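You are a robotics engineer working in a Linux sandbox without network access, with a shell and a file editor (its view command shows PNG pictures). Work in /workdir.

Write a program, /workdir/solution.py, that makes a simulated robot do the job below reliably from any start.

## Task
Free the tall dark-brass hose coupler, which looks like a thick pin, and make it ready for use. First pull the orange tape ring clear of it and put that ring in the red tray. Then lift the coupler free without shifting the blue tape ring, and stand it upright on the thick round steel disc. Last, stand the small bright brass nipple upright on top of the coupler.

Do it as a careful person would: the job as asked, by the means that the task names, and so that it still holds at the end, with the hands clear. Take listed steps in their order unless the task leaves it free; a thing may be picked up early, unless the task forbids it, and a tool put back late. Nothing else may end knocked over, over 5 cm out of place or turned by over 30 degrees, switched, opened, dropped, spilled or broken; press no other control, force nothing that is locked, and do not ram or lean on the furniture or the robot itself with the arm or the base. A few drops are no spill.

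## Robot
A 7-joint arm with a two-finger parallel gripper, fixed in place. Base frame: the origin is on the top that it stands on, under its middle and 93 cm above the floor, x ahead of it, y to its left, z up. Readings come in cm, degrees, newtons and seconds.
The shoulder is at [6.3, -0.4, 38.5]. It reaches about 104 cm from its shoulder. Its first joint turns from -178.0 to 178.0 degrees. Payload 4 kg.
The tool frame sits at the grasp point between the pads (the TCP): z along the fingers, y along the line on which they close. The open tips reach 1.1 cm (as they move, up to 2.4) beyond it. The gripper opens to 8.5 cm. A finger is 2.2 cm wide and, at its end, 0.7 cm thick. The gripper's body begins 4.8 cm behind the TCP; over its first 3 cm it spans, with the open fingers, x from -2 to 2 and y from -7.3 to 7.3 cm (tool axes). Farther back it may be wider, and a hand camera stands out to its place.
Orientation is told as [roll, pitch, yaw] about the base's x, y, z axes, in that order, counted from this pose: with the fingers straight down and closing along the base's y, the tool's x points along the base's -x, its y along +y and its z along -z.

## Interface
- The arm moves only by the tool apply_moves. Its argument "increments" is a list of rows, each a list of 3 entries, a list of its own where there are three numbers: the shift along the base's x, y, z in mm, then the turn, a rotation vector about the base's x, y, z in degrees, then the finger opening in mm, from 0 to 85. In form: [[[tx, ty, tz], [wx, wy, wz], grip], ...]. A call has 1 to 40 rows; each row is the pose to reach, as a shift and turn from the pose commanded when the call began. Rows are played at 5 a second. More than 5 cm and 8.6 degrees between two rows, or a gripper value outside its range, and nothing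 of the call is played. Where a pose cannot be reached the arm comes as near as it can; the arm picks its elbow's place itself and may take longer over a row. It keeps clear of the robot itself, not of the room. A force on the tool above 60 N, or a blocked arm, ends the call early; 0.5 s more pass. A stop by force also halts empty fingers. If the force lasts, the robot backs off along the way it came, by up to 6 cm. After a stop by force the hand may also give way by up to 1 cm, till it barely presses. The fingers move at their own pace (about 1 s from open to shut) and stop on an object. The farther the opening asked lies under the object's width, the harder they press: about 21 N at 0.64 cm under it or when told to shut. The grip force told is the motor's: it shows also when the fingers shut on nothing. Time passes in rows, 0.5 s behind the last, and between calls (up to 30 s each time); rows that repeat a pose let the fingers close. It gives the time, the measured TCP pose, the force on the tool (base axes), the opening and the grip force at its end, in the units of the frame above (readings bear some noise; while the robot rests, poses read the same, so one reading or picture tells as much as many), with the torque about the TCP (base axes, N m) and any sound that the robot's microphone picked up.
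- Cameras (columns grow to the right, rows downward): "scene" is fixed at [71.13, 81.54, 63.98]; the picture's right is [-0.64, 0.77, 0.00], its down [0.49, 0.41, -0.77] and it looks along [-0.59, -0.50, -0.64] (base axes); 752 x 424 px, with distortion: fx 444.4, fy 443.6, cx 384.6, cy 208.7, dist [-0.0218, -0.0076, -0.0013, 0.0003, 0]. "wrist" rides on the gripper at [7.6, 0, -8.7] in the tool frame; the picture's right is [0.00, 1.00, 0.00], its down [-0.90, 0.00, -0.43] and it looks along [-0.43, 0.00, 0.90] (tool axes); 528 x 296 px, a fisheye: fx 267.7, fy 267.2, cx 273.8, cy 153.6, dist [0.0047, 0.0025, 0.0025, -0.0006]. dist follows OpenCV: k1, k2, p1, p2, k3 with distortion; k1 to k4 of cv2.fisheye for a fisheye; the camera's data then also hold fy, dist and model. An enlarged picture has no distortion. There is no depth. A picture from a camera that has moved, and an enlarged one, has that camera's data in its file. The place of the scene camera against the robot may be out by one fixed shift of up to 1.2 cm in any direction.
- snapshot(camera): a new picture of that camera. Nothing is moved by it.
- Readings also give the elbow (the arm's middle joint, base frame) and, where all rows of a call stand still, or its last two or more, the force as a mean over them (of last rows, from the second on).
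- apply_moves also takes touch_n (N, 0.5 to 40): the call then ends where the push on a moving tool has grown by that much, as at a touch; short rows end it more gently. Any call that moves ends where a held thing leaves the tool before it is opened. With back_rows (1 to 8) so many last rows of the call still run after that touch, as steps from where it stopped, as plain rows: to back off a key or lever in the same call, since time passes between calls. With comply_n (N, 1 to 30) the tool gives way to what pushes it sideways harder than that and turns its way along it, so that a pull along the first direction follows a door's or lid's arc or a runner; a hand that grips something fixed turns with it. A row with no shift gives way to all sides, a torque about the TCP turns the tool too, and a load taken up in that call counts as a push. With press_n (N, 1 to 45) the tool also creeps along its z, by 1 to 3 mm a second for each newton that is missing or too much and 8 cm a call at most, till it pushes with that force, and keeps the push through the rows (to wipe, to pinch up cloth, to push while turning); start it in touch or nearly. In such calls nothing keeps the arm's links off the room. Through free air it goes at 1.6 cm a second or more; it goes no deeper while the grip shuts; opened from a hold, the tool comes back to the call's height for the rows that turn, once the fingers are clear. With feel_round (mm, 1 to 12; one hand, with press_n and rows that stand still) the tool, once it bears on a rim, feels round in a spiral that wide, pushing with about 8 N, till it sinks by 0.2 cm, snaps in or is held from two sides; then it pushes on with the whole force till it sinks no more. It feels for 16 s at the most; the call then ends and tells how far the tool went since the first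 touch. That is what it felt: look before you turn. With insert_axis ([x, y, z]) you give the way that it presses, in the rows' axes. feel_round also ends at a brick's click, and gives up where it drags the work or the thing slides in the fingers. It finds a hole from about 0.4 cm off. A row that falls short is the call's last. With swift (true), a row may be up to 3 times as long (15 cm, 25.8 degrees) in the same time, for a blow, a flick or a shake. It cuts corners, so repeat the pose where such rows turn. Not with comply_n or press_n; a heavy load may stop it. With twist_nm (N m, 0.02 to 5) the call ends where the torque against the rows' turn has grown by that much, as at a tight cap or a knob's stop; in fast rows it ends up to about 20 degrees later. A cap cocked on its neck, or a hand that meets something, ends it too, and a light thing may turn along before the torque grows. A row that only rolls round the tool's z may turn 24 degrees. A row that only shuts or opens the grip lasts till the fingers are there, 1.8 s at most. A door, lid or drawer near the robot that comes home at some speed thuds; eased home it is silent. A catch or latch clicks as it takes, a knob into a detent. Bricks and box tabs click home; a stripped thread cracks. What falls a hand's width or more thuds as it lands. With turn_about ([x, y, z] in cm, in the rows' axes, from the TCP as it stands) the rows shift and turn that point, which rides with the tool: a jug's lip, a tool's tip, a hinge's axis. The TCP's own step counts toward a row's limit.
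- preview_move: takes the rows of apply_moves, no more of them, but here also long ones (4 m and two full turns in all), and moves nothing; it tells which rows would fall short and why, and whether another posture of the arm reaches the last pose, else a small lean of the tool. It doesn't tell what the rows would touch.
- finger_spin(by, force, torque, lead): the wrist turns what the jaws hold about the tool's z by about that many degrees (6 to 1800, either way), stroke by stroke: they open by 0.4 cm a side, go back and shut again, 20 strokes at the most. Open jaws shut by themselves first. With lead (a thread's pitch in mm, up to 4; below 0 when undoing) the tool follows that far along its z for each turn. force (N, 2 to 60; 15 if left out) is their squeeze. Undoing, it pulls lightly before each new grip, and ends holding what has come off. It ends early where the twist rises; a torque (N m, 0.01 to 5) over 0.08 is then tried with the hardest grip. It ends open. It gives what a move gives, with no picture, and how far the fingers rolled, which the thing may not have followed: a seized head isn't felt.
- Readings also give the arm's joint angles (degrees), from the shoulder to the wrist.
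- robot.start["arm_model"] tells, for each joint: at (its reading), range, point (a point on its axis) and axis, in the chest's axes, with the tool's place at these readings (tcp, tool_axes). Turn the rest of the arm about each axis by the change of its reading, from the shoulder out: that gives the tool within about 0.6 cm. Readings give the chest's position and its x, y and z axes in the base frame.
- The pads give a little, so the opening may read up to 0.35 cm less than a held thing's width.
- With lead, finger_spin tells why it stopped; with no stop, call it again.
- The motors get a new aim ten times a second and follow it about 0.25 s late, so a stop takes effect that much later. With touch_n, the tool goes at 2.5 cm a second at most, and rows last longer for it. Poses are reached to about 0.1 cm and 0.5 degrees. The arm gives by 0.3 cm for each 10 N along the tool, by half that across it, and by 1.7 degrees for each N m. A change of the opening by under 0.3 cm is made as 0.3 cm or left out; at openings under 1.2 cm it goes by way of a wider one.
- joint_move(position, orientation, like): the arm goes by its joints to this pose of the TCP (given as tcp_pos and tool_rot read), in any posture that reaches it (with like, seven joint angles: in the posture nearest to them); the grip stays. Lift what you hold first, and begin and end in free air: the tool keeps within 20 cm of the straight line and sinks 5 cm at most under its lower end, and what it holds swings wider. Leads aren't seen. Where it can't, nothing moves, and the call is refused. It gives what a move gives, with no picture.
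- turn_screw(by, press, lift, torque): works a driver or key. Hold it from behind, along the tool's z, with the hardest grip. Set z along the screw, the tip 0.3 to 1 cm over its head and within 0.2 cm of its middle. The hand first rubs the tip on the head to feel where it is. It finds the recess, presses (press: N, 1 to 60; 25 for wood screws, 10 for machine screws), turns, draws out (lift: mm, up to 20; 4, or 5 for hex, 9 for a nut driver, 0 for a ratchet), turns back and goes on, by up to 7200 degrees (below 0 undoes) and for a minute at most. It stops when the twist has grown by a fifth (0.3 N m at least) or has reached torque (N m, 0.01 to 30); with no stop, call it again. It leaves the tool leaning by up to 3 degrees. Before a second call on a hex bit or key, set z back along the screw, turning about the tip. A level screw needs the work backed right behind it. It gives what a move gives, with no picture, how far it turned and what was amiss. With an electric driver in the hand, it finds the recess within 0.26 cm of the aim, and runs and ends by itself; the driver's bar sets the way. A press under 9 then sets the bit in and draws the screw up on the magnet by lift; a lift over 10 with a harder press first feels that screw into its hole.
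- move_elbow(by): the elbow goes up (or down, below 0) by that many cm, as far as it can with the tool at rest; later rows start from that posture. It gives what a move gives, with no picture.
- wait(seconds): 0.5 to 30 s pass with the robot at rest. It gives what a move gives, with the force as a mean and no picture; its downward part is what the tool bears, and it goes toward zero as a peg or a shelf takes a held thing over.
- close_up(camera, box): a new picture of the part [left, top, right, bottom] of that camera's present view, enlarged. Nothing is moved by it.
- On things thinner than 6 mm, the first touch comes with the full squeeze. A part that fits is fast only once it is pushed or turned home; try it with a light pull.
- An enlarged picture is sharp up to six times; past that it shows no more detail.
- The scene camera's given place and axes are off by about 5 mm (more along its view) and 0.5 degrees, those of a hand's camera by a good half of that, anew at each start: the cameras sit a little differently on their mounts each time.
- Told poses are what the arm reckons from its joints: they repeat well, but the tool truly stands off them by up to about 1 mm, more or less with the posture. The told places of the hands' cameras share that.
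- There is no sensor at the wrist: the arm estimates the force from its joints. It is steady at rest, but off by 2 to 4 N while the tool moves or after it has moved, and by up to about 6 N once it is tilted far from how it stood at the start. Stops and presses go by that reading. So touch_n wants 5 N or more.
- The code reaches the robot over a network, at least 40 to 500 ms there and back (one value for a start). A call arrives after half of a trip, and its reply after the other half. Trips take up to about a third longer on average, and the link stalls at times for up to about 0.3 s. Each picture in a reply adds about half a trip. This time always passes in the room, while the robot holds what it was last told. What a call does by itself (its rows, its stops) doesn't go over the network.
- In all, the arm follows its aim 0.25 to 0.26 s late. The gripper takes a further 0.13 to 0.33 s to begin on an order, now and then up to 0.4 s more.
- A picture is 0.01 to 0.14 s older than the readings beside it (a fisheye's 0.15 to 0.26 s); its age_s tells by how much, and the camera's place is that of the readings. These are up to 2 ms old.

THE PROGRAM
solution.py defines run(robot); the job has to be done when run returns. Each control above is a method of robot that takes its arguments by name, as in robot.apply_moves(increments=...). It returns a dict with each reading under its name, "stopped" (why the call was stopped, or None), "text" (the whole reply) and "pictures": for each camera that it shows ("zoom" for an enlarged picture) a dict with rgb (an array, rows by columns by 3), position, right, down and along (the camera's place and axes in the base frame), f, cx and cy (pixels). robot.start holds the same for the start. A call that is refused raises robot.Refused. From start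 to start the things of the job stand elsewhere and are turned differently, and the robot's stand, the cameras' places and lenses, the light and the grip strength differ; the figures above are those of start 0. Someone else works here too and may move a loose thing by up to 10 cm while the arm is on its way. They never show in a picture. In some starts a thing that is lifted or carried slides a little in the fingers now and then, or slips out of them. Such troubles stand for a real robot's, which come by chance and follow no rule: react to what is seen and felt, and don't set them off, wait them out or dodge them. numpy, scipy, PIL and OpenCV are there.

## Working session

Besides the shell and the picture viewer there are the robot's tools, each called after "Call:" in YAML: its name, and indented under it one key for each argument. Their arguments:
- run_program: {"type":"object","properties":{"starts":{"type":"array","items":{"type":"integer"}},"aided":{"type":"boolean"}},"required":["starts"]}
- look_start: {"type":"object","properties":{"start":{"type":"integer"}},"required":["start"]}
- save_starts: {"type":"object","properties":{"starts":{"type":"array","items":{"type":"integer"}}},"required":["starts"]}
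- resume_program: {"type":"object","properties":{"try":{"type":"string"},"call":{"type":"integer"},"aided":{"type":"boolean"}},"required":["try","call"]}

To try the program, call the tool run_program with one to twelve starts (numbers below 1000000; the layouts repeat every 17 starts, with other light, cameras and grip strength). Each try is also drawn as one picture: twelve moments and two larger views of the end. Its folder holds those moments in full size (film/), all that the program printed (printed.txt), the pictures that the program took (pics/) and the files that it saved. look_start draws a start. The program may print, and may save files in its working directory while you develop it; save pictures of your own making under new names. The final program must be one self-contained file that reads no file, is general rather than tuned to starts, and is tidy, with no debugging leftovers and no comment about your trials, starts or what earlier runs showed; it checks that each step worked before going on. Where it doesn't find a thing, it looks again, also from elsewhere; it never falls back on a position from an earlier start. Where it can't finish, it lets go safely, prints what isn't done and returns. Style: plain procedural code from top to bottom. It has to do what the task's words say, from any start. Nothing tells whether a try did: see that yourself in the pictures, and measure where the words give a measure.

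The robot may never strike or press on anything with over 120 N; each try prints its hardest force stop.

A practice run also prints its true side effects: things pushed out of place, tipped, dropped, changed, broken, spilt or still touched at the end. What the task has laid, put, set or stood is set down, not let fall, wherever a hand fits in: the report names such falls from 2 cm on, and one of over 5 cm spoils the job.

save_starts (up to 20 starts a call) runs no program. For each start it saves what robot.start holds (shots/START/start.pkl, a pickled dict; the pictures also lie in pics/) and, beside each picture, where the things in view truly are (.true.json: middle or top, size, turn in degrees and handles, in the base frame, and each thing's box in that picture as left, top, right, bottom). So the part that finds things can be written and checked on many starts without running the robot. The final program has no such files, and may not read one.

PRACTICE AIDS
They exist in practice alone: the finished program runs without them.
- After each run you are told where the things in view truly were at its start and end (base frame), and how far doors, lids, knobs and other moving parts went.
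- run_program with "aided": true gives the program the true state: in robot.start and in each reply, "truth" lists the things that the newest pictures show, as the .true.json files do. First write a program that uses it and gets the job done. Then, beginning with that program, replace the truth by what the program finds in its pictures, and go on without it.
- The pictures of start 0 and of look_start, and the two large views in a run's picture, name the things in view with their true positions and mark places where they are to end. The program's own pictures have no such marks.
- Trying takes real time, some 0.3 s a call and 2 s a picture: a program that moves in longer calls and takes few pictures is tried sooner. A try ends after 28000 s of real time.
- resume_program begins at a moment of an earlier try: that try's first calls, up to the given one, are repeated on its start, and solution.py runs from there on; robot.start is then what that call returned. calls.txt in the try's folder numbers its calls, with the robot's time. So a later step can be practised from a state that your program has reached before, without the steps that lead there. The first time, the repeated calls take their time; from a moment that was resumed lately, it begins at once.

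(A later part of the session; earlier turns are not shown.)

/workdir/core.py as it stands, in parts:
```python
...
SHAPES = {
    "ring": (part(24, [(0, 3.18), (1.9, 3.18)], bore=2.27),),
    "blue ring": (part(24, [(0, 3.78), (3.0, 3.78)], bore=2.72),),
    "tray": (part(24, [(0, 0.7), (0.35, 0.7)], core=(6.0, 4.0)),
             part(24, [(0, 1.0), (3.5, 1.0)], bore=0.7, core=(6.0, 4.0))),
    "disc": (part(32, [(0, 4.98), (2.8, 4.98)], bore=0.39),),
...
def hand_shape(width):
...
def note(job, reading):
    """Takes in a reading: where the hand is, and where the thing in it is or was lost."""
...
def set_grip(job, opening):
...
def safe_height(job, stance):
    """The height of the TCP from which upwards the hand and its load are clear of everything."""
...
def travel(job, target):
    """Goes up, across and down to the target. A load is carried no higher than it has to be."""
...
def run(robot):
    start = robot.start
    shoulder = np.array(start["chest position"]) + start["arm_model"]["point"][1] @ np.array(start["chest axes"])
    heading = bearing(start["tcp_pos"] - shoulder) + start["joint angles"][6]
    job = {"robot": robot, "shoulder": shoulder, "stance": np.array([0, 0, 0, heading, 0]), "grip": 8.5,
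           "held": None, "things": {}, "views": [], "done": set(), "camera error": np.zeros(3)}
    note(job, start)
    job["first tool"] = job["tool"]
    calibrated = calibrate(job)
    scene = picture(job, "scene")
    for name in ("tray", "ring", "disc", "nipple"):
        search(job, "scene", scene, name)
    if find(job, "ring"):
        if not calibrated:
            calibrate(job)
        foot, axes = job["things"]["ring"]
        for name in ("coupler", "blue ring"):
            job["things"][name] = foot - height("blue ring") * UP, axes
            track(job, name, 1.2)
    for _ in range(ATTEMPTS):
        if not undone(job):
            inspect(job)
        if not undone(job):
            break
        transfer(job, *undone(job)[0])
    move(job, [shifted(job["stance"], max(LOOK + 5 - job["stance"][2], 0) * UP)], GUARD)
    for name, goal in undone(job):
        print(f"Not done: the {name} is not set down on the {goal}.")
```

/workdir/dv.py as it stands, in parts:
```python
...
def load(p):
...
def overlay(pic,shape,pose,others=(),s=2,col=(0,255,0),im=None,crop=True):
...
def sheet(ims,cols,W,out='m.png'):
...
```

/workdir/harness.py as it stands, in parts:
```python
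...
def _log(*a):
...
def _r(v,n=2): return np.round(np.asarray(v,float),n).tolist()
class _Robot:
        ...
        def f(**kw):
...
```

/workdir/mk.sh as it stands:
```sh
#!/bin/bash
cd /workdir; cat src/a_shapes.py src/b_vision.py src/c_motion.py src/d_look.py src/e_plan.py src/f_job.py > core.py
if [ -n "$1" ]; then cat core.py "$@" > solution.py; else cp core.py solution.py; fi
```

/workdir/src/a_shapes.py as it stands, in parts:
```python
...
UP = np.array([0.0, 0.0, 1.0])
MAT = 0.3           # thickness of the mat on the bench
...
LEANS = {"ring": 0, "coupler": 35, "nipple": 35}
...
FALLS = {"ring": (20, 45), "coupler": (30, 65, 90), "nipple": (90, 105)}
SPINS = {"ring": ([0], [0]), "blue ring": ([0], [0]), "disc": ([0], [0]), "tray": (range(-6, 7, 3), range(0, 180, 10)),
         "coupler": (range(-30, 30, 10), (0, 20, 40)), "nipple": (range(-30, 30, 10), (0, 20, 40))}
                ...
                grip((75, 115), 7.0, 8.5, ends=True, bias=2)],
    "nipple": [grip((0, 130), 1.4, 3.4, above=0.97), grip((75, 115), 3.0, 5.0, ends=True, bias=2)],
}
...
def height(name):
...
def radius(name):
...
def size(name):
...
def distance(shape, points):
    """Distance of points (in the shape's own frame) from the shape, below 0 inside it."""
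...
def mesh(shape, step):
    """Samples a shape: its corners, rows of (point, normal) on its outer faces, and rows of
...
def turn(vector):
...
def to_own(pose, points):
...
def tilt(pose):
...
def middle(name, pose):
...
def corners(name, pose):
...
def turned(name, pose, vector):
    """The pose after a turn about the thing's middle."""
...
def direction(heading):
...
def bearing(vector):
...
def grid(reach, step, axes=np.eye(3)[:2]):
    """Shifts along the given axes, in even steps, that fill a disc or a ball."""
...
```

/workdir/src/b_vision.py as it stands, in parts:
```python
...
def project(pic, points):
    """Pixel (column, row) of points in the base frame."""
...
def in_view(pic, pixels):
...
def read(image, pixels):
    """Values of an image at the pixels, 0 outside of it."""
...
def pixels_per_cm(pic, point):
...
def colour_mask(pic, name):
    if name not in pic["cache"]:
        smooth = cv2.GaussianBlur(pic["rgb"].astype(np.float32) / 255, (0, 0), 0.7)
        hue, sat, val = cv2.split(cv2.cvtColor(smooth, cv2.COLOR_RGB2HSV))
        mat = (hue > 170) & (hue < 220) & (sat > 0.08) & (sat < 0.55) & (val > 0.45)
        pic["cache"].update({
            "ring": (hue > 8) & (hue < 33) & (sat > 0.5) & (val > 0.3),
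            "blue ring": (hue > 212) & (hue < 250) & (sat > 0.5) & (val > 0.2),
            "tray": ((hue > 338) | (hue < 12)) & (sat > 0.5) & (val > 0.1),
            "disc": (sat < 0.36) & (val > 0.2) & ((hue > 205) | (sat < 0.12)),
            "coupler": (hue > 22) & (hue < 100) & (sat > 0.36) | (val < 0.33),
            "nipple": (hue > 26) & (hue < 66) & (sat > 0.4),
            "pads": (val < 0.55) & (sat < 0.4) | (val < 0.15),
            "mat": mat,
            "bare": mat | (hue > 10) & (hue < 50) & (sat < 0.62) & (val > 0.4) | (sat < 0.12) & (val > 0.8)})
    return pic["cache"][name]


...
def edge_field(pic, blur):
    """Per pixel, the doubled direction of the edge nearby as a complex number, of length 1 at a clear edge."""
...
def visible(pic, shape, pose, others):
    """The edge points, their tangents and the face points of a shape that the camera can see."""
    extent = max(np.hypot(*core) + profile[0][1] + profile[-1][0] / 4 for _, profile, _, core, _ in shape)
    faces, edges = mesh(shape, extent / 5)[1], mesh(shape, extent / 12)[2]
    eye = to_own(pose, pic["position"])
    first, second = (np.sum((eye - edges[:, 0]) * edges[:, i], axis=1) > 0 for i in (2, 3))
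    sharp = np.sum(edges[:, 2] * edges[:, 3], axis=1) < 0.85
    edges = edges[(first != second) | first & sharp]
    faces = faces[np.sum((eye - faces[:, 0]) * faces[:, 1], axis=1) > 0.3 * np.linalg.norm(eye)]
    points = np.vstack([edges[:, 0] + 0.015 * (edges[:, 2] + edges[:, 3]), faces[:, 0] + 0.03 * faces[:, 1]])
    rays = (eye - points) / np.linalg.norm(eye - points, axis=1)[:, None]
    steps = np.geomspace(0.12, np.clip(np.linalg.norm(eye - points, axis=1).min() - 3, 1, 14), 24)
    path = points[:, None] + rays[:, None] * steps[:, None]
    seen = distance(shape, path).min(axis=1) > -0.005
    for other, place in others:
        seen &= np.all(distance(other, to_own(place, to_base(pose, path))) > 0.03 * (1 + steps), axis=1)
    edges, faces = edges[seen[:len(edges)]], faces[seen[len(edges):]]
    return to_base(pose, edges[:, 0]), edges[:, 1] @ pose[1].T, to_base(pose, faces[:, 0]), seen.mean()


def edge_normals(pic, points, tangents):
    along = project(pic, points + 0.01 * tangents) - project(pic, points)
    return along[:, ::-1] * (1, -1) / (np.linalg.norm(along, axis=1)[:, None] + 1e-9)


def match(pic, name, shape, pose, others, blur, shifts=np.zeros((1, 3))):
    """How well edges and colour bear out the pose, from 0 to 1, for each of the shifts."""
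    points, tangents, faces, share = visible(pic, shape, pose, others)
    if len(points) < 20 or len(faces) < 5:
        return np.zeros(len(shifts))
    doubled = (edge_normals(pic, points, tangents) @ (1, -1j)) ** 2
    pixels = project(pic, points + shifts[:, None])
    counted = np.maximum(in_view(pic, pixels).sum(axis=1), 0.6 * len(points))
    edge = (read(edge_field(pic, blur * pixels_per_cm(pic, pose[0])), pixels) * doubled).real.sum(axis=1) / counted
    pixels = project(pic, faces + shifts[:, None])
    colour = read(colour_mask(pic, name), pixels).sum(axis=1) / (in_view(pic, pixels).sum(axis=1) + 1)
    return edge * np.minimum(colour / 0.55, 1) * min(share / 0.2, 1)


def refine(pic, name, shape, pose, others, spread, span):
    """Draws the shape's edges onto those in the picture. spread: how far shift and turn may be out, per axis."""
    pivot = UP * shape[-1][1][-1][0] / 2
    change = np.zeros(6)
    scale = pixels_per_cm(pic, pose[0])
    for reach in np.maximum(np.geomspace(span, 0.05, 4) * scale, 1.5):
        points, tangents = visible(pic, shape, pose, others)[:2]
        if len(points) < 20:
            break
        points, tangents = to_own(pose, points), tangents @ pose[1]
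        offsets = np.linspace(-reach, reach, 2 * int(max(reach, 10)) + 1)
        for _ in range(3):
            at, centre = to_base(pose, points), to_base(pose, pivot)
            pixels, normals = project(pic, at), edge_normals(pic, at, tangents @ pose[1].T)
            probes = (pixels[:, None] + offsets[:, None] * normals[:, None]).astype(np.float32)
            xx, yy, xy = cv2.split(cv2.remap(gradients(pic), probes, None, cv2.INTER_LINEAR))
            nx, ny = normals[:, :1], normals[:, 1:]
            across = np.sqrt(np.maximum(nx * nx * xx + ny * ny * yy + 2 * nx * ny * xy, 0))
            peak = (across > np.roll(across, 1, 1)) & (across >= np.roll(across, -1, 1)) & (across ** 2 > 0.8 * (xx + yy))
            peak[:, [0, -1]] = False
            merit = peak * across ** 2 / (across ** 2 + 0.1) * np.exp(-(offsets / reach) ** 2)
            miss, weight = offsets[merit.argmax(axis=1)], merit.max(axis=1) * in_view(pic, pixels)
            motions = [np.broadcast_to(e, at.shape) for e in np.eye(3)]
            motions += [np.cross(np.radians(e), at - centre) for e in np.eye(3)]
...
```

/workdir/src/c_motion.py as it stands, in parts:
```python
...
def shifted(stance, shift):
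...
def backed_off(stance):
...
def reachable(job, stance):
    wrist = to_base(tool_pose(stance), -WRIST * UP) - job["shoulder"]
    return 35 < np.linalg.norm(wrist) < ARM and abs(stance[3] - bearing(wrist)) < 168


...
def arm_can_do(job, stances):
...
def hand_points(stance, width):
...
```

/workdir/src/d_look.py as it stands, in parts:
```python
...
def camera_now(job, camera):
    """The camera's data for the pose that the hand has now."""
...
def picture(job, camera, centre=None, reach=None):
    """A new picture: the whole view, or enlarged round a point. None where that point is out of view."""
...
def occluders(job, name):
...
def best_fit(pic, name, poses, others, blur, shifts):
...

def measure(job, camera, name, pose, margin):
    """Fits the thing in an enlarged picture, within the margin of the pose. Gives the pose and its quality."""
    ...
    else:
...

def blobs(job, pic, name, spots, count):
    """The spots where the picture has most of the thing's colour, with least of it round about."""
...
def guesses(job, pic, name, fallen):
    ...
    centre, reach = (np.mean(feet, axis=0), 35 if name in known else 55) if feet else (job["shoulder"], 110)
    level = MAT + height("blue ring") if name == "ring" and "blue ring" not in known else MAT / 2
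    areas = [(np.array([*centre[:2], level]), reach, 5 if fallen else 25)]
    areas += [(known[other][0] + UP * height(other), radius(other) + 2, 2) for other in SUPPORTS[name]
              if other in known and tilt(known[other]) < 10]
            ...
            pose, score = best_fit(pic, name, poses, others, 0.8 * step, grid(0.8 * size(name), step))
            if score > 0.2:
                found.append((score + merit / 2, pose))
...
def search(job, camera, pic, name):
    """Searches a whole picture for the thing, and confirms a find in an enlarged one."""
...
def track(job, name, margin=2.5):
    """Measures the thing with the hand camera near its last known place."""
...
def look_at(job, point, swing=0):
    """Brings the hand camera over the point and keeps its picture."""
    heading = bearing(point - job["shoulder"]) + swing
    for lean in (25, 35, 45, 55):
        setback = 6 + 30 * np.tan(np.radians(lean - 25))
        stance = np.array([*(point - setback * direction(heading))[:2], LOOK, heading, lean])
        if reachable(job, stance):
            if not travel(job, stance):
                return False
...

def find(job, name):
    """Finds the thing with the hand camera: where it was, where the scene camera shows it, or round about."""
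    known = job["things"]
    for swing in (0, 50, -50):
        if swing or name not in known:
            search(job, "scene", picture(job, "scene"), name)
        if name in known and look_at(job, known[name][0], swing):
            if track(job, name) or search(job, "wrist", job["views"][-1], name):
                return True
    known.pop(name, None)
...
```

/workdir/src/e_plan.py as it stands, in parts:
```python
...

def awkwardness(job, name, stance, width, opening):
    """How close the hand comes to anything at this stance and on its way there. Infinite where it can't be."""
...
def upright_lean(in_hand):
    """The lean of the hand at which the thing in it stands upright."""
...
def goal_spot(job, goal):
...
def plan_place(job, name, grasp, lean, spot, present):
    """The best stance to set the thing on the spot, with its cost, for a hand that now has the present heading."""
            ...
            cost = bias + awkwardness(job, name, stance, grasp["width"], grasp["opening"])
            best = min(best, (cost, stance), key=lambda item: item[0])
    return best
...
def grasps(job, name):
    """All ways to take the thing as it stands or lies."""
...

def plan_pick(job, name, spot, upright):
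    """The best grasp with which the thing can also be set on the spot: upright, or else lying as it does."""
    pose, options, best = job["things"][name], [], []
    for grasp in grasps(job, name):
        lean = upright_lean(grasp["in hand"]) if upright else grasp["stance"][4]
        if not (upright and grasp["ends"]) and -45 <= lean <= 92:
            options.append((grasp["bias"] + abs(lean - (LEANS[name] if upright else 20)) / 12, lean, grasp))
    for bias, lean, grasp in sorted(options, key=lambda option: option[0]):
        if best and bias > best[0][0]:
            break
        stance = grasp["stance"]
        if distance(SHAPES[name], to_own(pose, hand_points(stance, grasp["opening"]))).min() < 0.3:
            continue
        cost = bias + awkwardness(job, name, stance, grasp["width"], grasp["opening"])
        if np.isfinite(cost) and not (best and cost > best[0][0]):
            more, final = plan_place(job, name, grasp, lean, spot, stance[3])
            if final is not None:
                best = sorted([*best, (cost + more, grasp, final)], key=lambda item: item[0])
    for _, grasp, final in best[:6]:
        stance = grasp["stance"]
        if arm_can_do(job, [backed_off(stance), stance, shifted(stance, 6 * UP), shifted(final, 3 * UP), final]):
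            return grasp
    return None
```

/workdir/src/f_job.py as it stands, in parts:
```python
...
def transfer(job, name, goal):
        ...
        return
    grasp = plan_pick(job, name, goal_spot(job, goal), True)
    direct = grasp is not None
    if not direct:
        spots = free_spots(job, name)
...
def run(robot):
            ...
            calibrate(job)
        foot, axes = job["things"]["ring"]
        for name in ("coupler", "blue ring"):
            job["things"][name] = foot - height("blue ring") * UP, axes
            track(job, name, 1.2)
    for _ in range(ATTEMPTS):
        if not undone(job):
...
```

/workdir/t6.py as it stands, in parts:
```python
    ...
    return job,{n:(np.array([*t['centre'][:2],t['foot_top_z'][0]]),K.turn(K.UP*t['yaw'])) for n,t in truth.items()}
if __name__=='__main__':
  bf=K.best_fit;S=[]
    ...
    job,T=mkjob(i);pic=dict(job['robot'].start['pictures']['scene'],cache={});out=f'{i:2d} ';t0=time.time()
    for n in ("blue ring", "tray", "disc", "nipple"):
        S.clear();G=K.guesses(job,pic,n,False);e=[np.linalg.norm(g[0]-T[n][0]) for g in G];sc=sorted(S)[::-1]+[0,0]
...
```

```bash
cd /workdir && cat > rv.py <<'E'
from dv import *
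import sys
def recs(run):
    R=pickle.load(open(f'runs/{run}/rec.pkl','rb'))
    return R
def pic_of(r): return dict(r['pic'],rgb=cv2.imdecode(r['pic']['png'],1),cache={})
def others_of(r): return [(K.SHAPES[o],p) for o,p in r['things'].items() if o!=r['name']]+[(K.hand_shape(r['width']),r['tool'])]
def show(r,pose=None,label='',crop=True):
    pic=pic_of(r)
    if r['kind']=='view': 
        im=pic['rgb'].copy();im=np.pad(im,((0,im.shape[1]-im.shape[0]),(0,0),(0,0)))
    else:
        try: im=overlay(pic,K.SHAPES[r['name']],pose or r['pose'],others_of(r),crop=crop)
        except Exception: im=pic['rgb'].copy()
    im=cv2.resize(im,(480,480),interpolation=cv2.INTER_AREA)
    cv2.putText(im,f"{r['n']} {r['name']} {r['q']:.2f} {label}",(4,18),0,0.6,(255,0,255),2);return im
if __name__=='__main__':
    ims=[];crop=True
    for a in sys.argv[1:]:
        if a=='full':crop=False;continue
        run,ns=a.split(':');ns=list(map(int,ns.split(',')))
        ims+=[show(r,crop=crop) for r in recs(run) if r['n'] in ns]
    sheet(ims,min(4,len(ims)),400)
E
python3 rv.py 007_start0:16,63,76,81,103,119,122 007_start5:94
```

```text
(no output)
```

View /workdir/m.png

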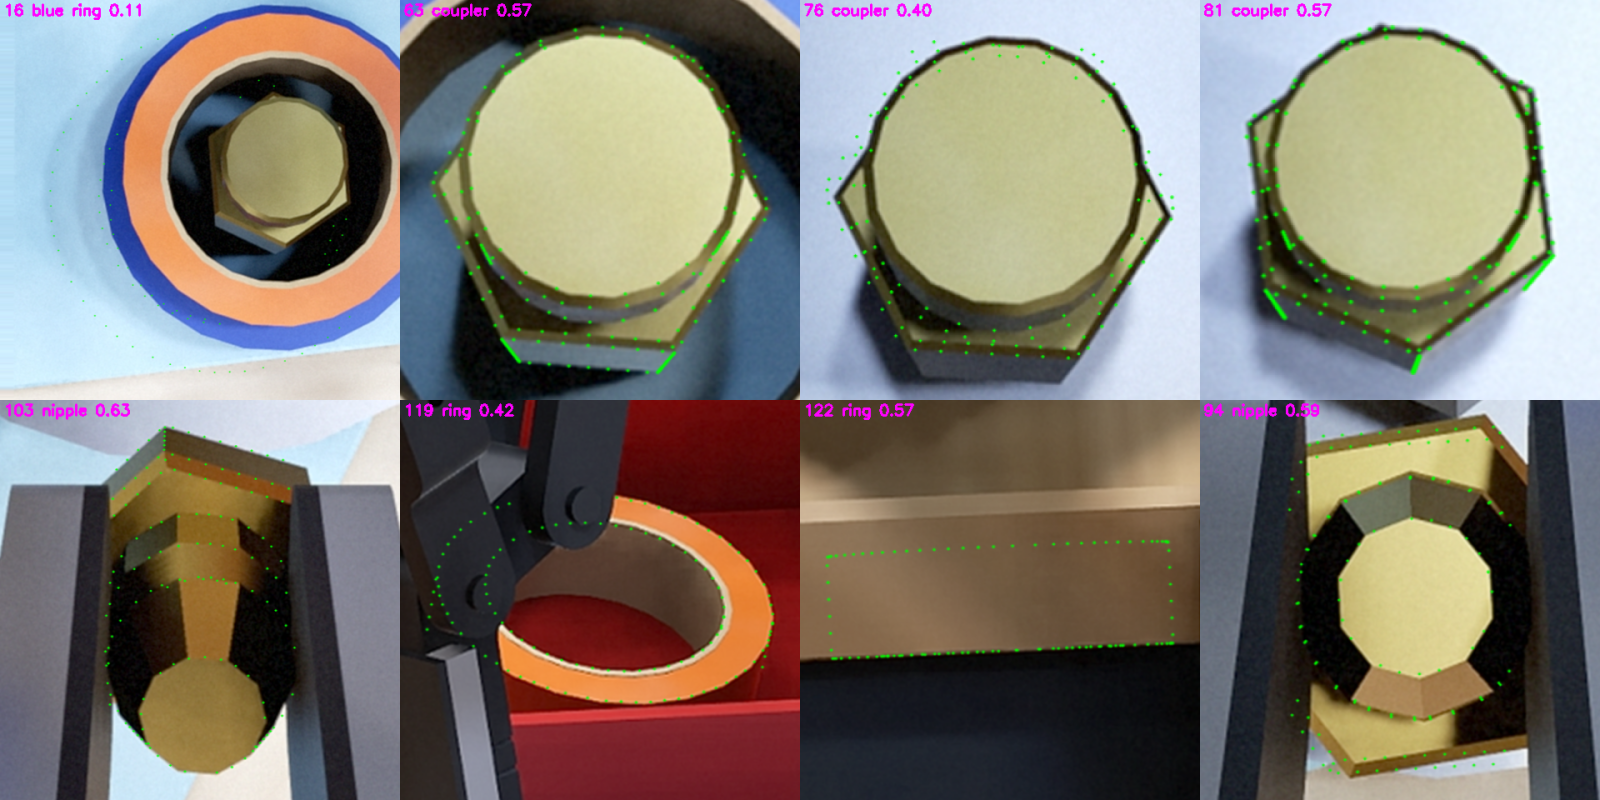

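```bash
cd /workdir && python3 - <<'E'
s=open('src/b_vision.py').read()
a=s.index("def edge_normals");b=s.index("def refine")
s=s[:a]+'''def edge_normals(pic, points, tangents):
    """Unit normals of the edges in the picture, and how long each bit of edge appears there."""
    along = project(pic, points + 0.01 * tangents) - project(pic, points)
    length = np.linalg.norm(along, axis=1) + 1e-9
    return along[:, ::-1] * (1, -1) / length[:, None], length / length.max()


def match(pic, name, shape, pose, others, blur, shifts=np.zeros((1, 3))):
    """How well edges of all directions and the colour bear out the pose, from 0 to 1, for each of the shifts."""
    points, tangents, faces, share = visible(pic, shape, pose, others)
    if len(points) < 20 or len(faces) < 5:
        return np.zeros(len(shifts))
    normals, length = edge_normals(pic, points, tangents)
    doubled = (normals @ (1, -1j)) ** 2
    sectors = length[:, None] * (1 + (doubled[:, None] * np.array([0, 1, 1j, -1, -1j])).real) ** 2
    pixels = project(pic, points + shifts[:, None])
    support = (read(edge_field(pic, blur * pixels_per_cm(pic, pose[0])), pixels) * doubled).real
    support = support @ sectors / np.maximum(in_view(pic, pixels) @ sectors, 0.6 * sectors.sum(axis=0))
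    pixels = project(pic, faces + shifts[:, None])
    colour = read(colour_mask(pic, name), pixels).sum(axis=1) / (in_view(pic, pixels).sum(axis=1) + 1)
    return (support[:, 0] + support.min(axis=1)) / 2 * np.minimum(colour / 0.5, 1) * min(share / 0.15, 1)


'''+s[b:]
s=s.replace("pixels, normals = project(pic, at), edge_normals(pic, at, tangents @ pose[1].T)","pixels, (normals, length) = project(pic, at), edge_normals(pic, at, tangents @ pose[1].T)")
s=s.replace("merit.max(axis=1) * in_view(pic, pixels)","merit.max(axis=1) * length * in_view(pic, pixels)")
s=s.replace("mesh(shape, extent / 5)[1]","mesh(shape, extent / 8)[1]")
s=s.replace('''        pic["cache"].update({''','''        glint = (hue > 45) & (hue < 90) & (sat > 0.18)
        pic["cache"].update({''')
s=s.replace('''(sat > 0.36) | (val < 0.33),''','''(sat > 0.36) | glint | (val < 0.33),''').replace('''(hue < 66) & (sat > 0.4),''','''(hue < 66) & (sat > 0.4) | glint,''')
open('src/b_vision.py','w').write(s)

s=open('src/d_look.py').read()
a=s.index("def measure");b=s.index("def blobs")
s=s[:a]+'''def fit(pic, name, pose, others, margin, rise, free):
    """Fits the thing within the margin of the pose. It may be out by rise in height, and where free, in tilt."""
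    step = 0.07 + 0.02 * size(name)
    spins = [turned(name, pose, pose[1][:, 2] * spin) for spin in SPINS[name][0]]
    pose = best_fit(pic, name, spins, others, 0.8 * step, grid(margin, step))[0]
    for angle in (8, 8, 4) if free else ():
        poses = [turned(name, pose, vector) for vector in grid(angle, angle, np.eye(3))]
        pose = best_fit(pic, name, poses, others, 0.8 * step, grid(3 * step, step, np.eye(3)))[0]
    slant = 6.0 if free else 0.01
    return refine(pic, name, SHAPES[name], pose, others, [0.5, 0.5, rise, slant, slant, 6.0], 2.5 * step)


def measure(job, camera, name, pose, margin):
    """The thing's pose near the one given, from an enlarged picture, and the quality of that fit."""
    pic = picture(job, camera, middle(name, pose), size(name) + margin + 0.3)
    others, rise, best = occluders(job, name), 0.3 if camera == "wrist" else 0.01, (pose, 0.0)
    if pic is not None and tilt(pose) < 8:
        best = fit(pic, name, (pose[0], turn(UP * bearing(pose[1][:, 0]))), others, margin, rise, False)
    if pic is not None and name in FALLS and best[1] < 0.6:
        tilted = fit(pic, name, pose, others, margin, rise, True)
        best = tilted if tilted[1] > best[1] + 0.12 else best
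    (foot, axes), quality = best
    return (foot - UP * min(corners(name, (foot, axes))[:, 2].min(), 0), axes), quality


'''+s[b:]
s=s.replace('''    level = MAT + height("blue ring") if name == "ring" and "blue ring" not in known else MAT / 2
    areas = [(np.array([*centre[:2], level]), reach, 5 if fallen else 25)]
''','''    levels = [MAT / 2] if name in known or name != "ring" else []
    levels += [MAT + height("blue ring")] if name == "ring" else []
    areas = [(np.array([*centre[:2], level]), reach, 5 if fallen else 25) for level in levels]
''')
s=s.replace("for lean in (25, 35, 45, 55):","for lean in (25, 35, 45, 10, 55):")
s=s.replace("        if reachable(job, stance):\n            if not travel","        if reachable(job, stance) and np.linalg.norm((stance[:3] - job[\"shoulder\"])[:2]) > 30:\n            if not travel")
a=s.index("def find")
s=s[:a]+'''def spot_from_above(job, name, point, swing=0):
    if not look_at(job, point, swing):
        return False
    return name in job["things"] and track(job, name) or search(job, "wrist", job["views"][-1], name)


def find(job, name):
    """Finds the thing with the hand camera: where it was, where the scene camera shows it, or round about."""
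    known = job["things"]
    for swing in (0, 50, -50):
        last = known.get(name)
        if last and spot_from_above(job, name, last[0], swing):
            return True
        if swing < 0:
            known.pop(name, None)
        if search(job, "scene", picture(job, "scene"), name) and spot_from_above(job, name, known[name][0], swing):
            return True
        known.pop(name, None)
        if last:
            known[name] = last
    view = camera_now(job, "scene")
    aim = view["position"] - view["along"] * view["position"][2] / view["along"][2]
    outward = bearing(np.mean([pose[0] for pose in known.values()] or [aim], axis=0) - job["shoulder"])
    return any(spot_from_above(job, name, job["shoulder"] + reach * direction(outward + swing))
               for swing in (0, -22, 22) for reach in (52, 74))


'''
open('src/d_look.py','w').write(s)

s=open('src/c_motion.py').read()
s=s.replace("return 35 < np.linalg","return 28 < np.linalg")
open('src/c_motion.py','w').write(s)

s=open('src/e_plan.py').read()
a=s.index("def plan_pick")
s=s[:a]+'''def plan_pick(job, name, spot, upright):
    """The best grasp with which the thing can also be set on the spot: upright, or else lying as it does."""
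    pose, options, possible, plans = job["things"][name], [], [], []
    for grasp in grasps(job, name):
        lean = upright_lean(grasp["in hand"]) if upright else grasp["stance"][4]
        if not (upright and grasp["ends"]) and -45 <= lean <= 92:
            options.append((grasp["bias"] + abs(lean - (LEANS[name] if upright else 20)) / 12, lean, grasp))
    for bias, lean, grasp in sorted(options, key=cost_of):
        own = to_own(pose, hand_points(grasp["stance"], grasp["opening"]))
        if len(possible) < 200 and distance(SHAPES[name], own).min() > 0.3:
            cost = bias + awkwardness(job, name, grasp["stance"], grasp["width"], grasp["opening"])
            possible += [(cost, lean, grasp)] if np.isfinite(cost) else []
    for cost, lean, grasp in sorted(possible, key=cost_of):
        if len(plans) < 6:
            more, final = plan_place(job, name, grasp, lean, spot, grasp["stance"][3])
            plans += [(cost + more, final, grasp)] if np.isfinite(more) else []
    for _, final, grasp in sorted(plans, key=cost_of):
        stance = grasp["stance"]
        if arm_can_do(job, [backed_off(stance), stance, shifted(stance, 6 * UP), shifted(final, 3 * UP), final]):
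            return grasp
    return None


'''
s=s.replace("key=lambda item: item[0])","key=cost_of)")
s=s.replace('''def awkwardness''','''def cost_of(option):
    return option[0]


def awkwardness''',1)
s=s.replace('''        own = to_own(pose, hand_points(grasp["stance"], grasp["opening"]))
        if len(possible) < 200 and distance(SHAPES[name], own).min() > 0.3:
''','''        if len(possible) == 200:
            break
        if distance(SHAPES[name], to_own(pose, hand_points(grasp["stance"], grasp["opening"]))).min() > 0.3:
''')
open('src/e_plan.py','w').write(s)

s=open('src/a_shapes.py').read()
s=s.replace("above=0.97","above=1.08")
open('src/a_shapes.py','w').write(s)

s=open('src/f_job.py').read()
s=s.replace('''        foot, axes = job["things"]["ring"]
        for name in ("coupler", "blue ring"):
            job["things"][name] = foot - height("blue ring") * UP, axes
            track(job, name, 1.2)
''','''        foot, axes = job["things"]["ring"]
        job["things"]["coupler"] = job["things"]["blue ring"] = foot - height("blue ring") * UP, axes
''')
s=s.replace('''        return
    grasp = plan_pick(job, name, goal_spot(job, goal), True)
''','''        return
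    known = job["things"]
    for other in [other for other in known if other not in (name, goal)]:
        if np.linalg.norm(known[other][0] - known[name][0]) < radius(other) + 6 and not track(job, other):
            search(job, "wrist", job["views"][-1], other)
    grasp = plan_pick(job, name, goal_spot(job, goal), True)
''')
open('src/f_job.py','w').write(s)
E
./mk.sh harness.py; cat > refit.py <<'E'
from rv import *
import glob,time
class Rb: pass
def refit(r):
    pic=pic_of(r);job=dict(things=r['things'],tool=r['tool'],width=r['width'])
    K.picture=lambda *a:pic
    return K.measure(job,r['camera'],r['name'],r['guess'],r['margin'])
if __name__=='__main__':
  rows=[]
  for run in sys.argv[1:]:
    for r in recs(run):
        if r['kind']!='measure':continue
        p,q=refit(r);t=r['truth'].get(r['name'])
        e=(K.middle(r['name'],p)-t['centre']).round(2) if t else None
        print(run,r['n'],r['camera'],r['name'],f"{r['q']:.2f}->{q:.2f}",e,round(K.tilt(p)),t and t['tilt'])
E
python3 refit.py 007_start0 | sort -k4,4 -s; python3 t6.py | head -20
```

```text
007_start0 16 wrist blue ring 0.11->0.99 [-0.02  0.06 -0.08] 0 0
007_start0 15 wrist coupler 0.87->0.85 [-0.01  0.05 -0.06] 0 0
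007_start0 57 wrist coupler 0.75->0.86 [ 0.03  0.01 -0.1 ] 0 0
007_start0 63 wrist coupler 0.57->0.86 [-0.02  0.01 -0.08] 0 0
007_start0 76 wrist coupler 0.40->0.85 [-0.01  0.   -0.1 ] 0 0
007_start0 81 wrist coupler 0.57->0.78 [ 0.03  0.02 -0.14] 0 0
007_start0 86 wrist coupler 0.57->0.78 [ 0.02  0.02 -0.15] 0 0
007_start0 102 wrist coupler 0.83->0.81 [-0.   -0.   -0.09] 0 0
007_start0 115 wrist coupler 0.83->0.77 [ 0.03  0.05 -0.14] 0 0
007_start0 6 scene disc 0.85->0.83 [-1.02 -0.44 -0.15] 0 0
007_start0 52 wrist disc 0.96->0.97 [ 0.11 -0.04  0.  ] 0 0
007_start0 68 wrist disc 0.94->0.95 [ 0.07 -0.03 -0.03] 0 0
007_start0 117 wrist disc 0.97->0.96 [ 0.1   0.01 -0.01] 0 0
007_start0 7 scene nipple 0.75->0.75 [-0.82 -0.4   0.15] 0 0
007_start0 91 wrist nipple 0.81->0.86 [ 0.08 -0.02  0.  ] 0 0
007_start0 97 wrist nipple 0.76->0.77 [ 0.05 -0.09  0.  ] 0 0
007_start0 110 wrist nipple 0.73->0.75 [ 0.05 -0.08 -0.03] 0 0
007_start0 116 wrist nipple 0.79->0.82 [ 0.08 -0.03 -0.05] 0 0
007_start0 5 scene ring 0.81->0.74 [-1.17 -0.42  0.05] 0 0
007_start0 9 scene ring 0.81->0.74 [-1.17 -0.42  0.05] 0 0
007_start0 14 wrist ring 0.93->0.91 [-0.01  0.04  0.15] 0 0
007_start0 28 wrist ring 0.90->0.89 [-0.01 -0.01  0.16] 0 0
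007_start0 34 wrist ring 0.91->0.90 [-0.01 -0.05  0.06] 0 0
007_start0 47 wrist ring 0.94->0.94 [ 0.06 -0.05  0.01] 0 0
007_start0 119 scene ring 0.42->0.46 [-1.84 -0.69 -0.6 ] 0 0
007_start0 120 scene ring 0.15->0.15 [-7.23  0.1  -0.6 ] 0 0
007_start0 121 scene ring 0.41->0.46 [-1.83 -0.68 -0.6 ] 0 0
007_start0 122 scene ring 0.57->0.60 [ 11.57 -26.29   1.37] 37 0
007_start0 127 wrist ring 0.00->0.00 [ 12.13 -26.59   1.52] 37 0
007_start0 128 wrist ring 0.90->0.88 [0.13 0.05 0.05] 0 0
007_start0 4 scene tray 0.94->0.94 [-1.34 -0.44 -0.2 ] 0 0
007_start0 18 scene tray 0.93->0.93 [-1.33 -0.43 -0.2 ] 0 0
007_start0 23 wrist tray 0.92->0.92 [-0.01  0.08 -0.07] 0 0
007_start0 39 wrist tray 0.86->0.87 [ 0.01 -0.02 -0.04] 0 0
007_start0 130 scene tray 0.93->0.92 [-1.34 -0.42 -0.2 ] 0 0
007_start0 135 wrist tray 0.88->0.87 [ 0.01  0.09 -0.05] 0 0
 0 blue #0 1.7 0.55/0.14 | tray #0 1.3 0.63/0.43 | disc #0 1.4 0.70/0.25 | nipp #0 0.7 0.36/0.21 |  4.0
 1 blue #0 1.5 0.54/0.21 | tray #0 1.3 0.61/0.43 | disc #0 1.5 0.58/0.40 | nipp #0 1.6 0.28/0.21 |  5.3
 2 blue #0 1.0 0.59/0.34 | tray #0 1.1 0.67/0.31 | disc #0 1.2 0.73/0.25 | nipp #0 1.2 0.57/0.24 |  3.8
 3 blue #0 0.7 0.59/0.19 | tray #0 0.6 0.60/0.32 | disc #0 0.4 0.71/0.23 | nipp #0 0.9 0.43/0.17 |  4.6
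 4 blue #0 0.9 0.47/0.19 | tray #0 0.8 0.52/0.39 | disc #0 0.6 0.54/0.31 | nipp #0 0.5 0.35/0.34 |  4.7
 5 blue #0 1.7 0.51/0.15 | tray #0 1.4 0.60/0.49 | disc #0 1.3 0.54/0.26 | nipp #0 2.3 0.33/0.19 |  4.6
 6 blue #0 3.0 0.53/0.49 | tray #0 2.1 0.60/0.44 | disc #0 2.1 0.61/0.24 | nipp #0 1.3 0.31/0.13 |  4.7
 7 blue #0 1.5 0.65/0.14 | tray #0 0.7 0.66/0.32 | disc #0 0.8 0.74/0.33 | nipp #0 0.9 0.59/0.16 |  3.8
 8 blue #0 1.6 0.62/0.57 | tray #0 1.4 0.60/0.31 | disc #0 0.9 0.71/0.26 | nipp #0 0.8 0.53/0.30 |  4.0
 9 blue #0 1.0 0.40/0.36 | tray #0 0.6 0.63/0.34 | disc #0 0.6 0.64/0.29 | nipp #0 1.1 0.37/0.25 |  3.6
10 blue #0 1.4 0.56/0.14 | tray #0 1.3 0.64/0.40 | disc #0 1.0 0.71/0.24 | nipp #0 0.4 0.42/0.16 |  3.7
11 blue #0 1.8 0.54/0.42 | tray #0 1.6 0.56/0.36 | disc #0 1.0 0.69/0.18 | nipp #0 0.4 0.36/0.14 |  4.2
12 blue #0 1.0 0.56/0.54 | tray #0 0.8 0.60/0.37 | disc #0 1.1 0.66/0.29 | nipp #0 0.4 0.43/0.16 |  4.7
13 blue #0 0.9 0.58/0.23 | tray #0 0.8 0.70/0.50 | disc #0 1.6 0.60/0.39 | nipp #0 2.6 0.34/0.30 |  4.8
14 blue #0 0.7 0.53/0.52 | tray #0 1.0 0.56/0.35 | disc #0 1.4 0.61/0.28 | nipp #0 2.6 0.32/0.31 |  6.1
15 blue #0 0.3 0.55/0.18 | tray #0 0.9 0.61/0.34 | disc #0 1.0 0.67/0.29 | nipp #0 1.3 0.50/0.25 |  3.6
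16 blue #0 1.8 0.60/0.21 | tray #0 1.5 0.68/0.37 | disc #0 1.4 0.62/0.36 | nipp #0 1.3 0.46/0.22 |  5.5
```

```bash
cd /workdir && cat > t8.py <<'E'
from refit import *
r=[r for r in recs('007_start0') if r['n']==122][0]
p,q=refit(r);pic=pic_of(r)
P,T,F,sh=K.visible(pic,K.SHAPES['ring'],p,others_of(r));n,l=K.edge_normals(pic,P,T);d=(n@(1,-1j))**2
sup=(K.read(K.edge_field(pic,0.7),K.project(pic,P))*d).real
sec=l[:,None]*(1+(d[:,None]*np.array([0,1,1j,-1,-1j])).real)**2
print(sup@sec/sec.sum(0),sec.sum(0),sh,len(P))
im=show(r,p);f=np.abs(K.edge_field(pic,.7));
sheet([im,np.dstack([(f.clip(0,1)*255).astype(np.uint8)]*3),pic['rgb']],3,500)
E
python3 t8.py
```

```text
[0.72169155 0.4790787  0.73268875 0.75403703 0.70490404] [101.03652289  46.57563044 115.830265   355.69894019  88.11429743] 0.8679245283018868 157
```

View /workdir/m.png

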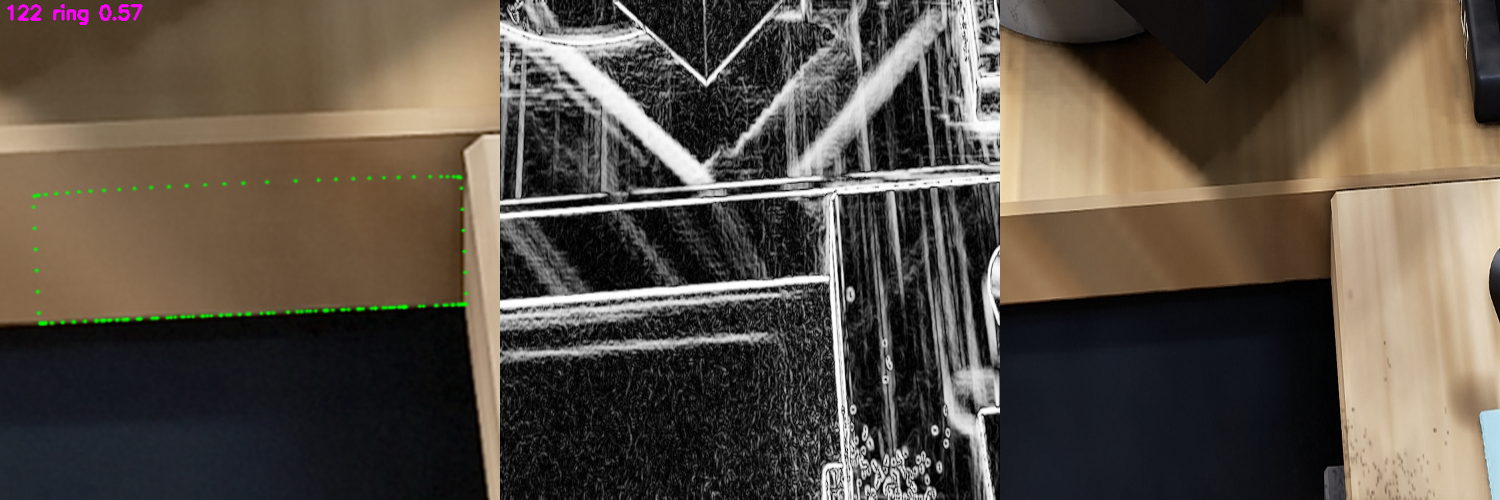

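```bash
cd /workdir && python3 - <<'E'
s=open('src/b_vision.py').read()
a=s.index("def match");b=s.index("def refine")
s=s[:a]+'''def match(pic, name, shape, pose, others, blur, shifts=np.zeros((1, 3))):
    """How well the colour and the edges on all sides bear out the pose, from 0 to 1, for each of the shifts."""
    points, tangents, faces, share = visible(pic, shape, pose, others)
    if len(points) < 20 or len(faces) < 5:
        return np.zeros(len(shifts))
    (normals, length), pixels = edge_normals(pic, points, tangents), project(pic, points)
    outward = normals @ (1, -1j) * np.where(np.sum(normals * (pixels - pixels.mean(axis=0)), axis=1) < 0, -1, 1)
    sides = length[:, None] * (np.maximum((outward[:, None] * np.exp(np.arange(6) * np.pi / 3 * 1j)).real, 0) ** 4 + 0.01)
    pixels = project(pic, points + shifts[:, None])
    support = (read(edge_field(pic, blur * pixels_per_cm(pic, pose[0])), pixels) * outward ** 2).real
    support = np.sort(support @ sides / np.maximum(in_view(pic, pixels) @ sides, 0.6 * sides.sum(axis=0)))
    pixels = project(pic, faces + shifts[:, None])
    colour = read(colour_mask(pic, name), pixels).sum(axis=1) / (in_view(pic, pixels).sum(axis=1) + 1)
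    return support @ (0.3, 0.3, 0.1, 0.1, 0.1, 0.1) * np.minimum(colour / 0.5, 1) * min(share / 0.15, 1)


'''+s[b:]
s=s.replace('''(hue < 33) & (sat > 0.5) & (val > 0.3),''','''(hue < 33) & ((sat > 0.5) & (val > 0.7) | (sat > 0.68) & (val > 0.25)),''')
open('src/b_vision.py','w').write(s)
s=open('t6.py').read()
s=s.replace('''("blue ring", "tray", "disc", "nipple")''','''("tray", "ring", "disc", "nipple")''')
open('t6.py','w').write(s)
E
./mk.sh harness.py; python3 refit.py 007_start0 007_start5| sort -k4,4 -s | awk '{printf "%s %s %s %s %s | ", $2,$3,$4,$5,$6; if(NR%4==0)print ""}'; echo; python3 t6.py | head -20
```

```text
16 wrist blue ring 0.11->0.99 | 14 wrist blue ring 0.92->0.89 | 15 wrist coupler 0.87->0.85 [-0.01 | 57 wrist coupler 0.75->0.83 [ | 
63 wrist coupler 0.57->0.82 [-0.02 | 76 wrist coupler 0.40->0.84 [-0.01 | 81 wrist coupler 0.57->0.77 [ | 86 wrist coupler 0.57->0.77 [ | 
102 wrist coupler 0.83->0.80 [-0. | 115 wrist coupler 0.83->0.61 [ | 13 wrist coupler 0.65->0.85 [ | 53 wrist coupler 0.78->0.84 [ | 
59 wrist coupler 0.77->0.85 [ | 72 wrist coupler 0.79->0.85 [ | 77 wrist coupler 0.73->0.83 [ | 93 wrist coupler 0.91->0.87 [ | 
106 wrist coupler 0.65->0.64 [ | 6 scene disc 0.85->0.83 [-1.02 | 52 wrist disc 0.96->0.97 [ | 68 wrist disc 0.94->0.95 [ | 
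117 wrist disc 0.97->0.96 [ | 6 scene disc 0.79->0.74 [-0.7 | 48 wrist disc 0.94->0.92 [ | 64 wrist disc 0.84->0.81 [ | 
108 wrist disc 0.96->0.96 [ | 7 scene nipple 0.75->0.74 [-0.82 | 91 wrist nipple 0.81->0.86 [ | 97 wrist nipple 0.76->0.76 [ | 
110 wrist nipple 0.73->0.74 [ | 116 wrist nipple 0.79->0.82 [ | 7 scene nipple 0.67->0.66 [-0.63 | 82 wrist nipple 0.82->0.85 [ | 
88 wrist nipple 0.78->0.82 [ | 101 wrist nipple 0.79->0.82 [ | 107 wrist nipple 0.79->0.81 [ | 5 scene ring 0.81->0.67 [-1.17 | 
9 scene ring 0.81->0.67 [-1.17 | 14 wrist ring 0.93->0.90 [-0.01 | 28 wrist ring 0.90->0.87 [-0.01 | 34 wrist ring 0.91->0.88 [-0.01 | 
47 wrist ring 0.94->0.93 [ | 119 scene ring 0.42->0.34 [-1.84 | 120 scene ring 0.15->0.15 [-7.23 | 121 scene ring 0.41->0.35 [-1.83 | 
122 scene ring 0.57->0.00 [ | 127 wrist ring 0.00->0.00 [ | 128 wrist ring 0.90->0.87 [0.13 | 5 scene ring 0.78->0.62 [-0.77 | 
12 wrist ring 0.93->0.90 [ | 24 wrist ring 0.91->0.90 [ | 30 wrist ring 0.91->0.88 [ | 43 wrist ring 0.94->0.94 [ | 
113 wrist ring 0.98->0.97 [ | 4 scene tray 0.94->0.93 [-1.34 | 18 scene tray 0.93->0.91 [-1.33 | 23 wrist tray 0.92->0.91 [-0.01 | 
39 wrist tray 0.86->0.85 [ | 130 scene tray 0.93->0.90 [-1.34 | 135 wrist tray 0.88->0.87 [ | 4 scene tray 0.91->0.89 [-0.95 | 
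19 wrist tray 0.95->0.95 [ | 35 wrist tray 0.87->0.86 [ | 114 wrist tray 0.93->0.92 [ | 
 0 tray #0 1.3 0.63/0.52 | ring #0 1.9 0.60/0.17 | disc #0 1.0 0.68/0.20 | nipp #0 0.8 0.33/0.28 |  3.6
 1 tray #0 1.4 0.59/0.35 | ring #0 1.4 0.66/0.30 | disc #0 1.5 0.58/0.33 | nipp #0 1.6 0.24/0.14 |  3.8
 2 tray #0 1.5 0.66/0.30 | ring #0 0.8 0.70/0.14 | disc #0 1.3 0.69/0.20 | nipp #0 1.1 0.54/0.20 |  3.0
 3 tray #0 0.5 0.61/0.34 | ring #0 0.6 0.66/0.47 | disc #0 0.5 0.68/0.22 | nipp #0 1.0 0.36/0.17 |  3.1
 4 tray #0 0.4 0.51/0.32 | ring #0 1.0 0.57/0.36 | disc #0 0.7 0.54/0.30 | nipp #0 0.5 0.29/0.18 |  2.8
 5 tray #0 1.5 0.59/0.44 | ring #0 1.6 0.59/0.31 | disc #0 1.5 0.55/0.21 | nipp #0 1.8 0.27/0.16 |  3.0
 6 tray #0 2.8 0.59/0.38 | ring #0 2.0 0.57/0.23 | disc #0 2.0 0.61/0.17 | nipp #0 1.4 0.25/0.13 |  3.9
 7 tray #0 1.5 0.65/0.42 | ring #0 1.1 0.73/0.42 | disc #0 1.1 0.68/0.25 | nipp #0 0.9 0.54/0.11 |  2.6
 8 tray #0 2.1 0.59/0.31 | ring #0 1.6 0.71/0.05 | disc #0 1.2 0.69/0.20 | nipp #0 0.9 0.50/0.21 |  2.3
 9 tray #0 0.4 0.62/0.33 | ring #0 0.3 0.71/0.23 | disc #0 0.9 0.64/0.29 | nipp #0 0.9 0.34/0.17 |  2.4
10 tray #0 1.5 0.62/0.41 | ring #0 0.8 0.48/0.12 | disc #0 0.8 0.70/0.17 | nipp #0 0.6 0.35/0.25 |  2.8
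11 tray #0 1.6 0.58/0.39 | ring #0 1.3 0.50/0.15 | disc #0 1.0 0.67/0.20 | nipp #0 0.8 0.33/0.21 |  3.2
12 tray #0 1.5 0.61/0.41 | ring #0 1.1 0.69/0.39 | disc #0 0.8 0.67/0.24 | nipp #0 0.5 0.41/0.14 |  3.0
13 tray #0 1.3 0.67/0.36 | ring #0 0.9 0.58/0.03 | disc MISS   0.39/0.38 | nipp #1 2.5 0.28/0.27 |  3.4
14 tray #0 1.0 0.55/0.30 | ring #0 0.8 0.61/0.10 | disc #0 1.0 0.61/0.27 | nipp #0 1.4 0.24/0.22 |  4.4
15 tray #0 0.3 0.61/0.32 | ring #0 0.2 0.67/0.14 | disc #0 1.1 0.63/0.25 | nipp #0 1.4 0.45/0.21 |  2.4
16 tray #0 1.2 0.70/0.32 | ring #0 1.4 0.68/0.43 | disc #0 1.3 0.64/0.35 | nipp #0 1.3 0.41/0.30 |  3.5
```

```bash
cd /workdir && sed -i 's/5 if fallen else 25/5 if fallen else 40/; s/if score > 0.2:/if score > 0.14:/' src/d_look.py && cat > drop.py <<'E'


# ================================================================ development: drop things on purpose
_D={}
_place2=place
def place(job,grasp,goal):
    if not _D:
        _D['rng']=np.random.default_rng(int(job['robot'].start['pictures']['scene']['rgb'].sum()))
        _D['todo']=set(_DROP)
    name=job['held'][0];rng=_D['rng']
    if name in _D['todo']:
        _D['todo'].discard(name)
        a,b=job['things'][name][0],job['things'][goal][0]
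        f=rng.uniform(*{'ring':(0.25,0.9),'coupler':(0.1,0.7),'nipple':(0.3,0.8)}[name])
        st=job['stance'].copy();st[:2]+=(f*(b-a))[:2]+(rng.normal(0,1,2) if name!='ring' else 0)
        if name!='ring': st[4]+=rng.choice([-1,1])*rng.uniform(25,40) if st[4]>25 else rng.uniform(30,45)
        st[3]+=rng.uniform(-40,40)
        st[2]=safe_height(job,st)+0.2
        if travel(job,st):
            _log('DROP',name,_r(st));set_grip(job,grasp['opening']+1 if name!='ring' else 8.5)
            note(job,job['robot'].wait(seconds=1))
        return False
    return _place2(job,grasp,goal)
_DROP=['ring','coupler','nipple']
E
./mk.sh harness.py drop.py; python3 t6.py | grep -c MISS
cat > lg.sh <<'E'
#!/bin/bash
for r in "$@"; do echo "#### $r"; grep -v "travel (True\|snapshot\|set_grip\|changed by as much\|^\[ *[0-9] \|find (.*True" /workdir/runs/$r/log.txt | sed 's/measure //; s/ ([0-9.]*s)$//; s/true \[/T[/; s/, /,/g; s/=\{10,\}/==/' | cut -c1-${W:-150}; done
E
chmod +x lg.sh
```

```text
0
```

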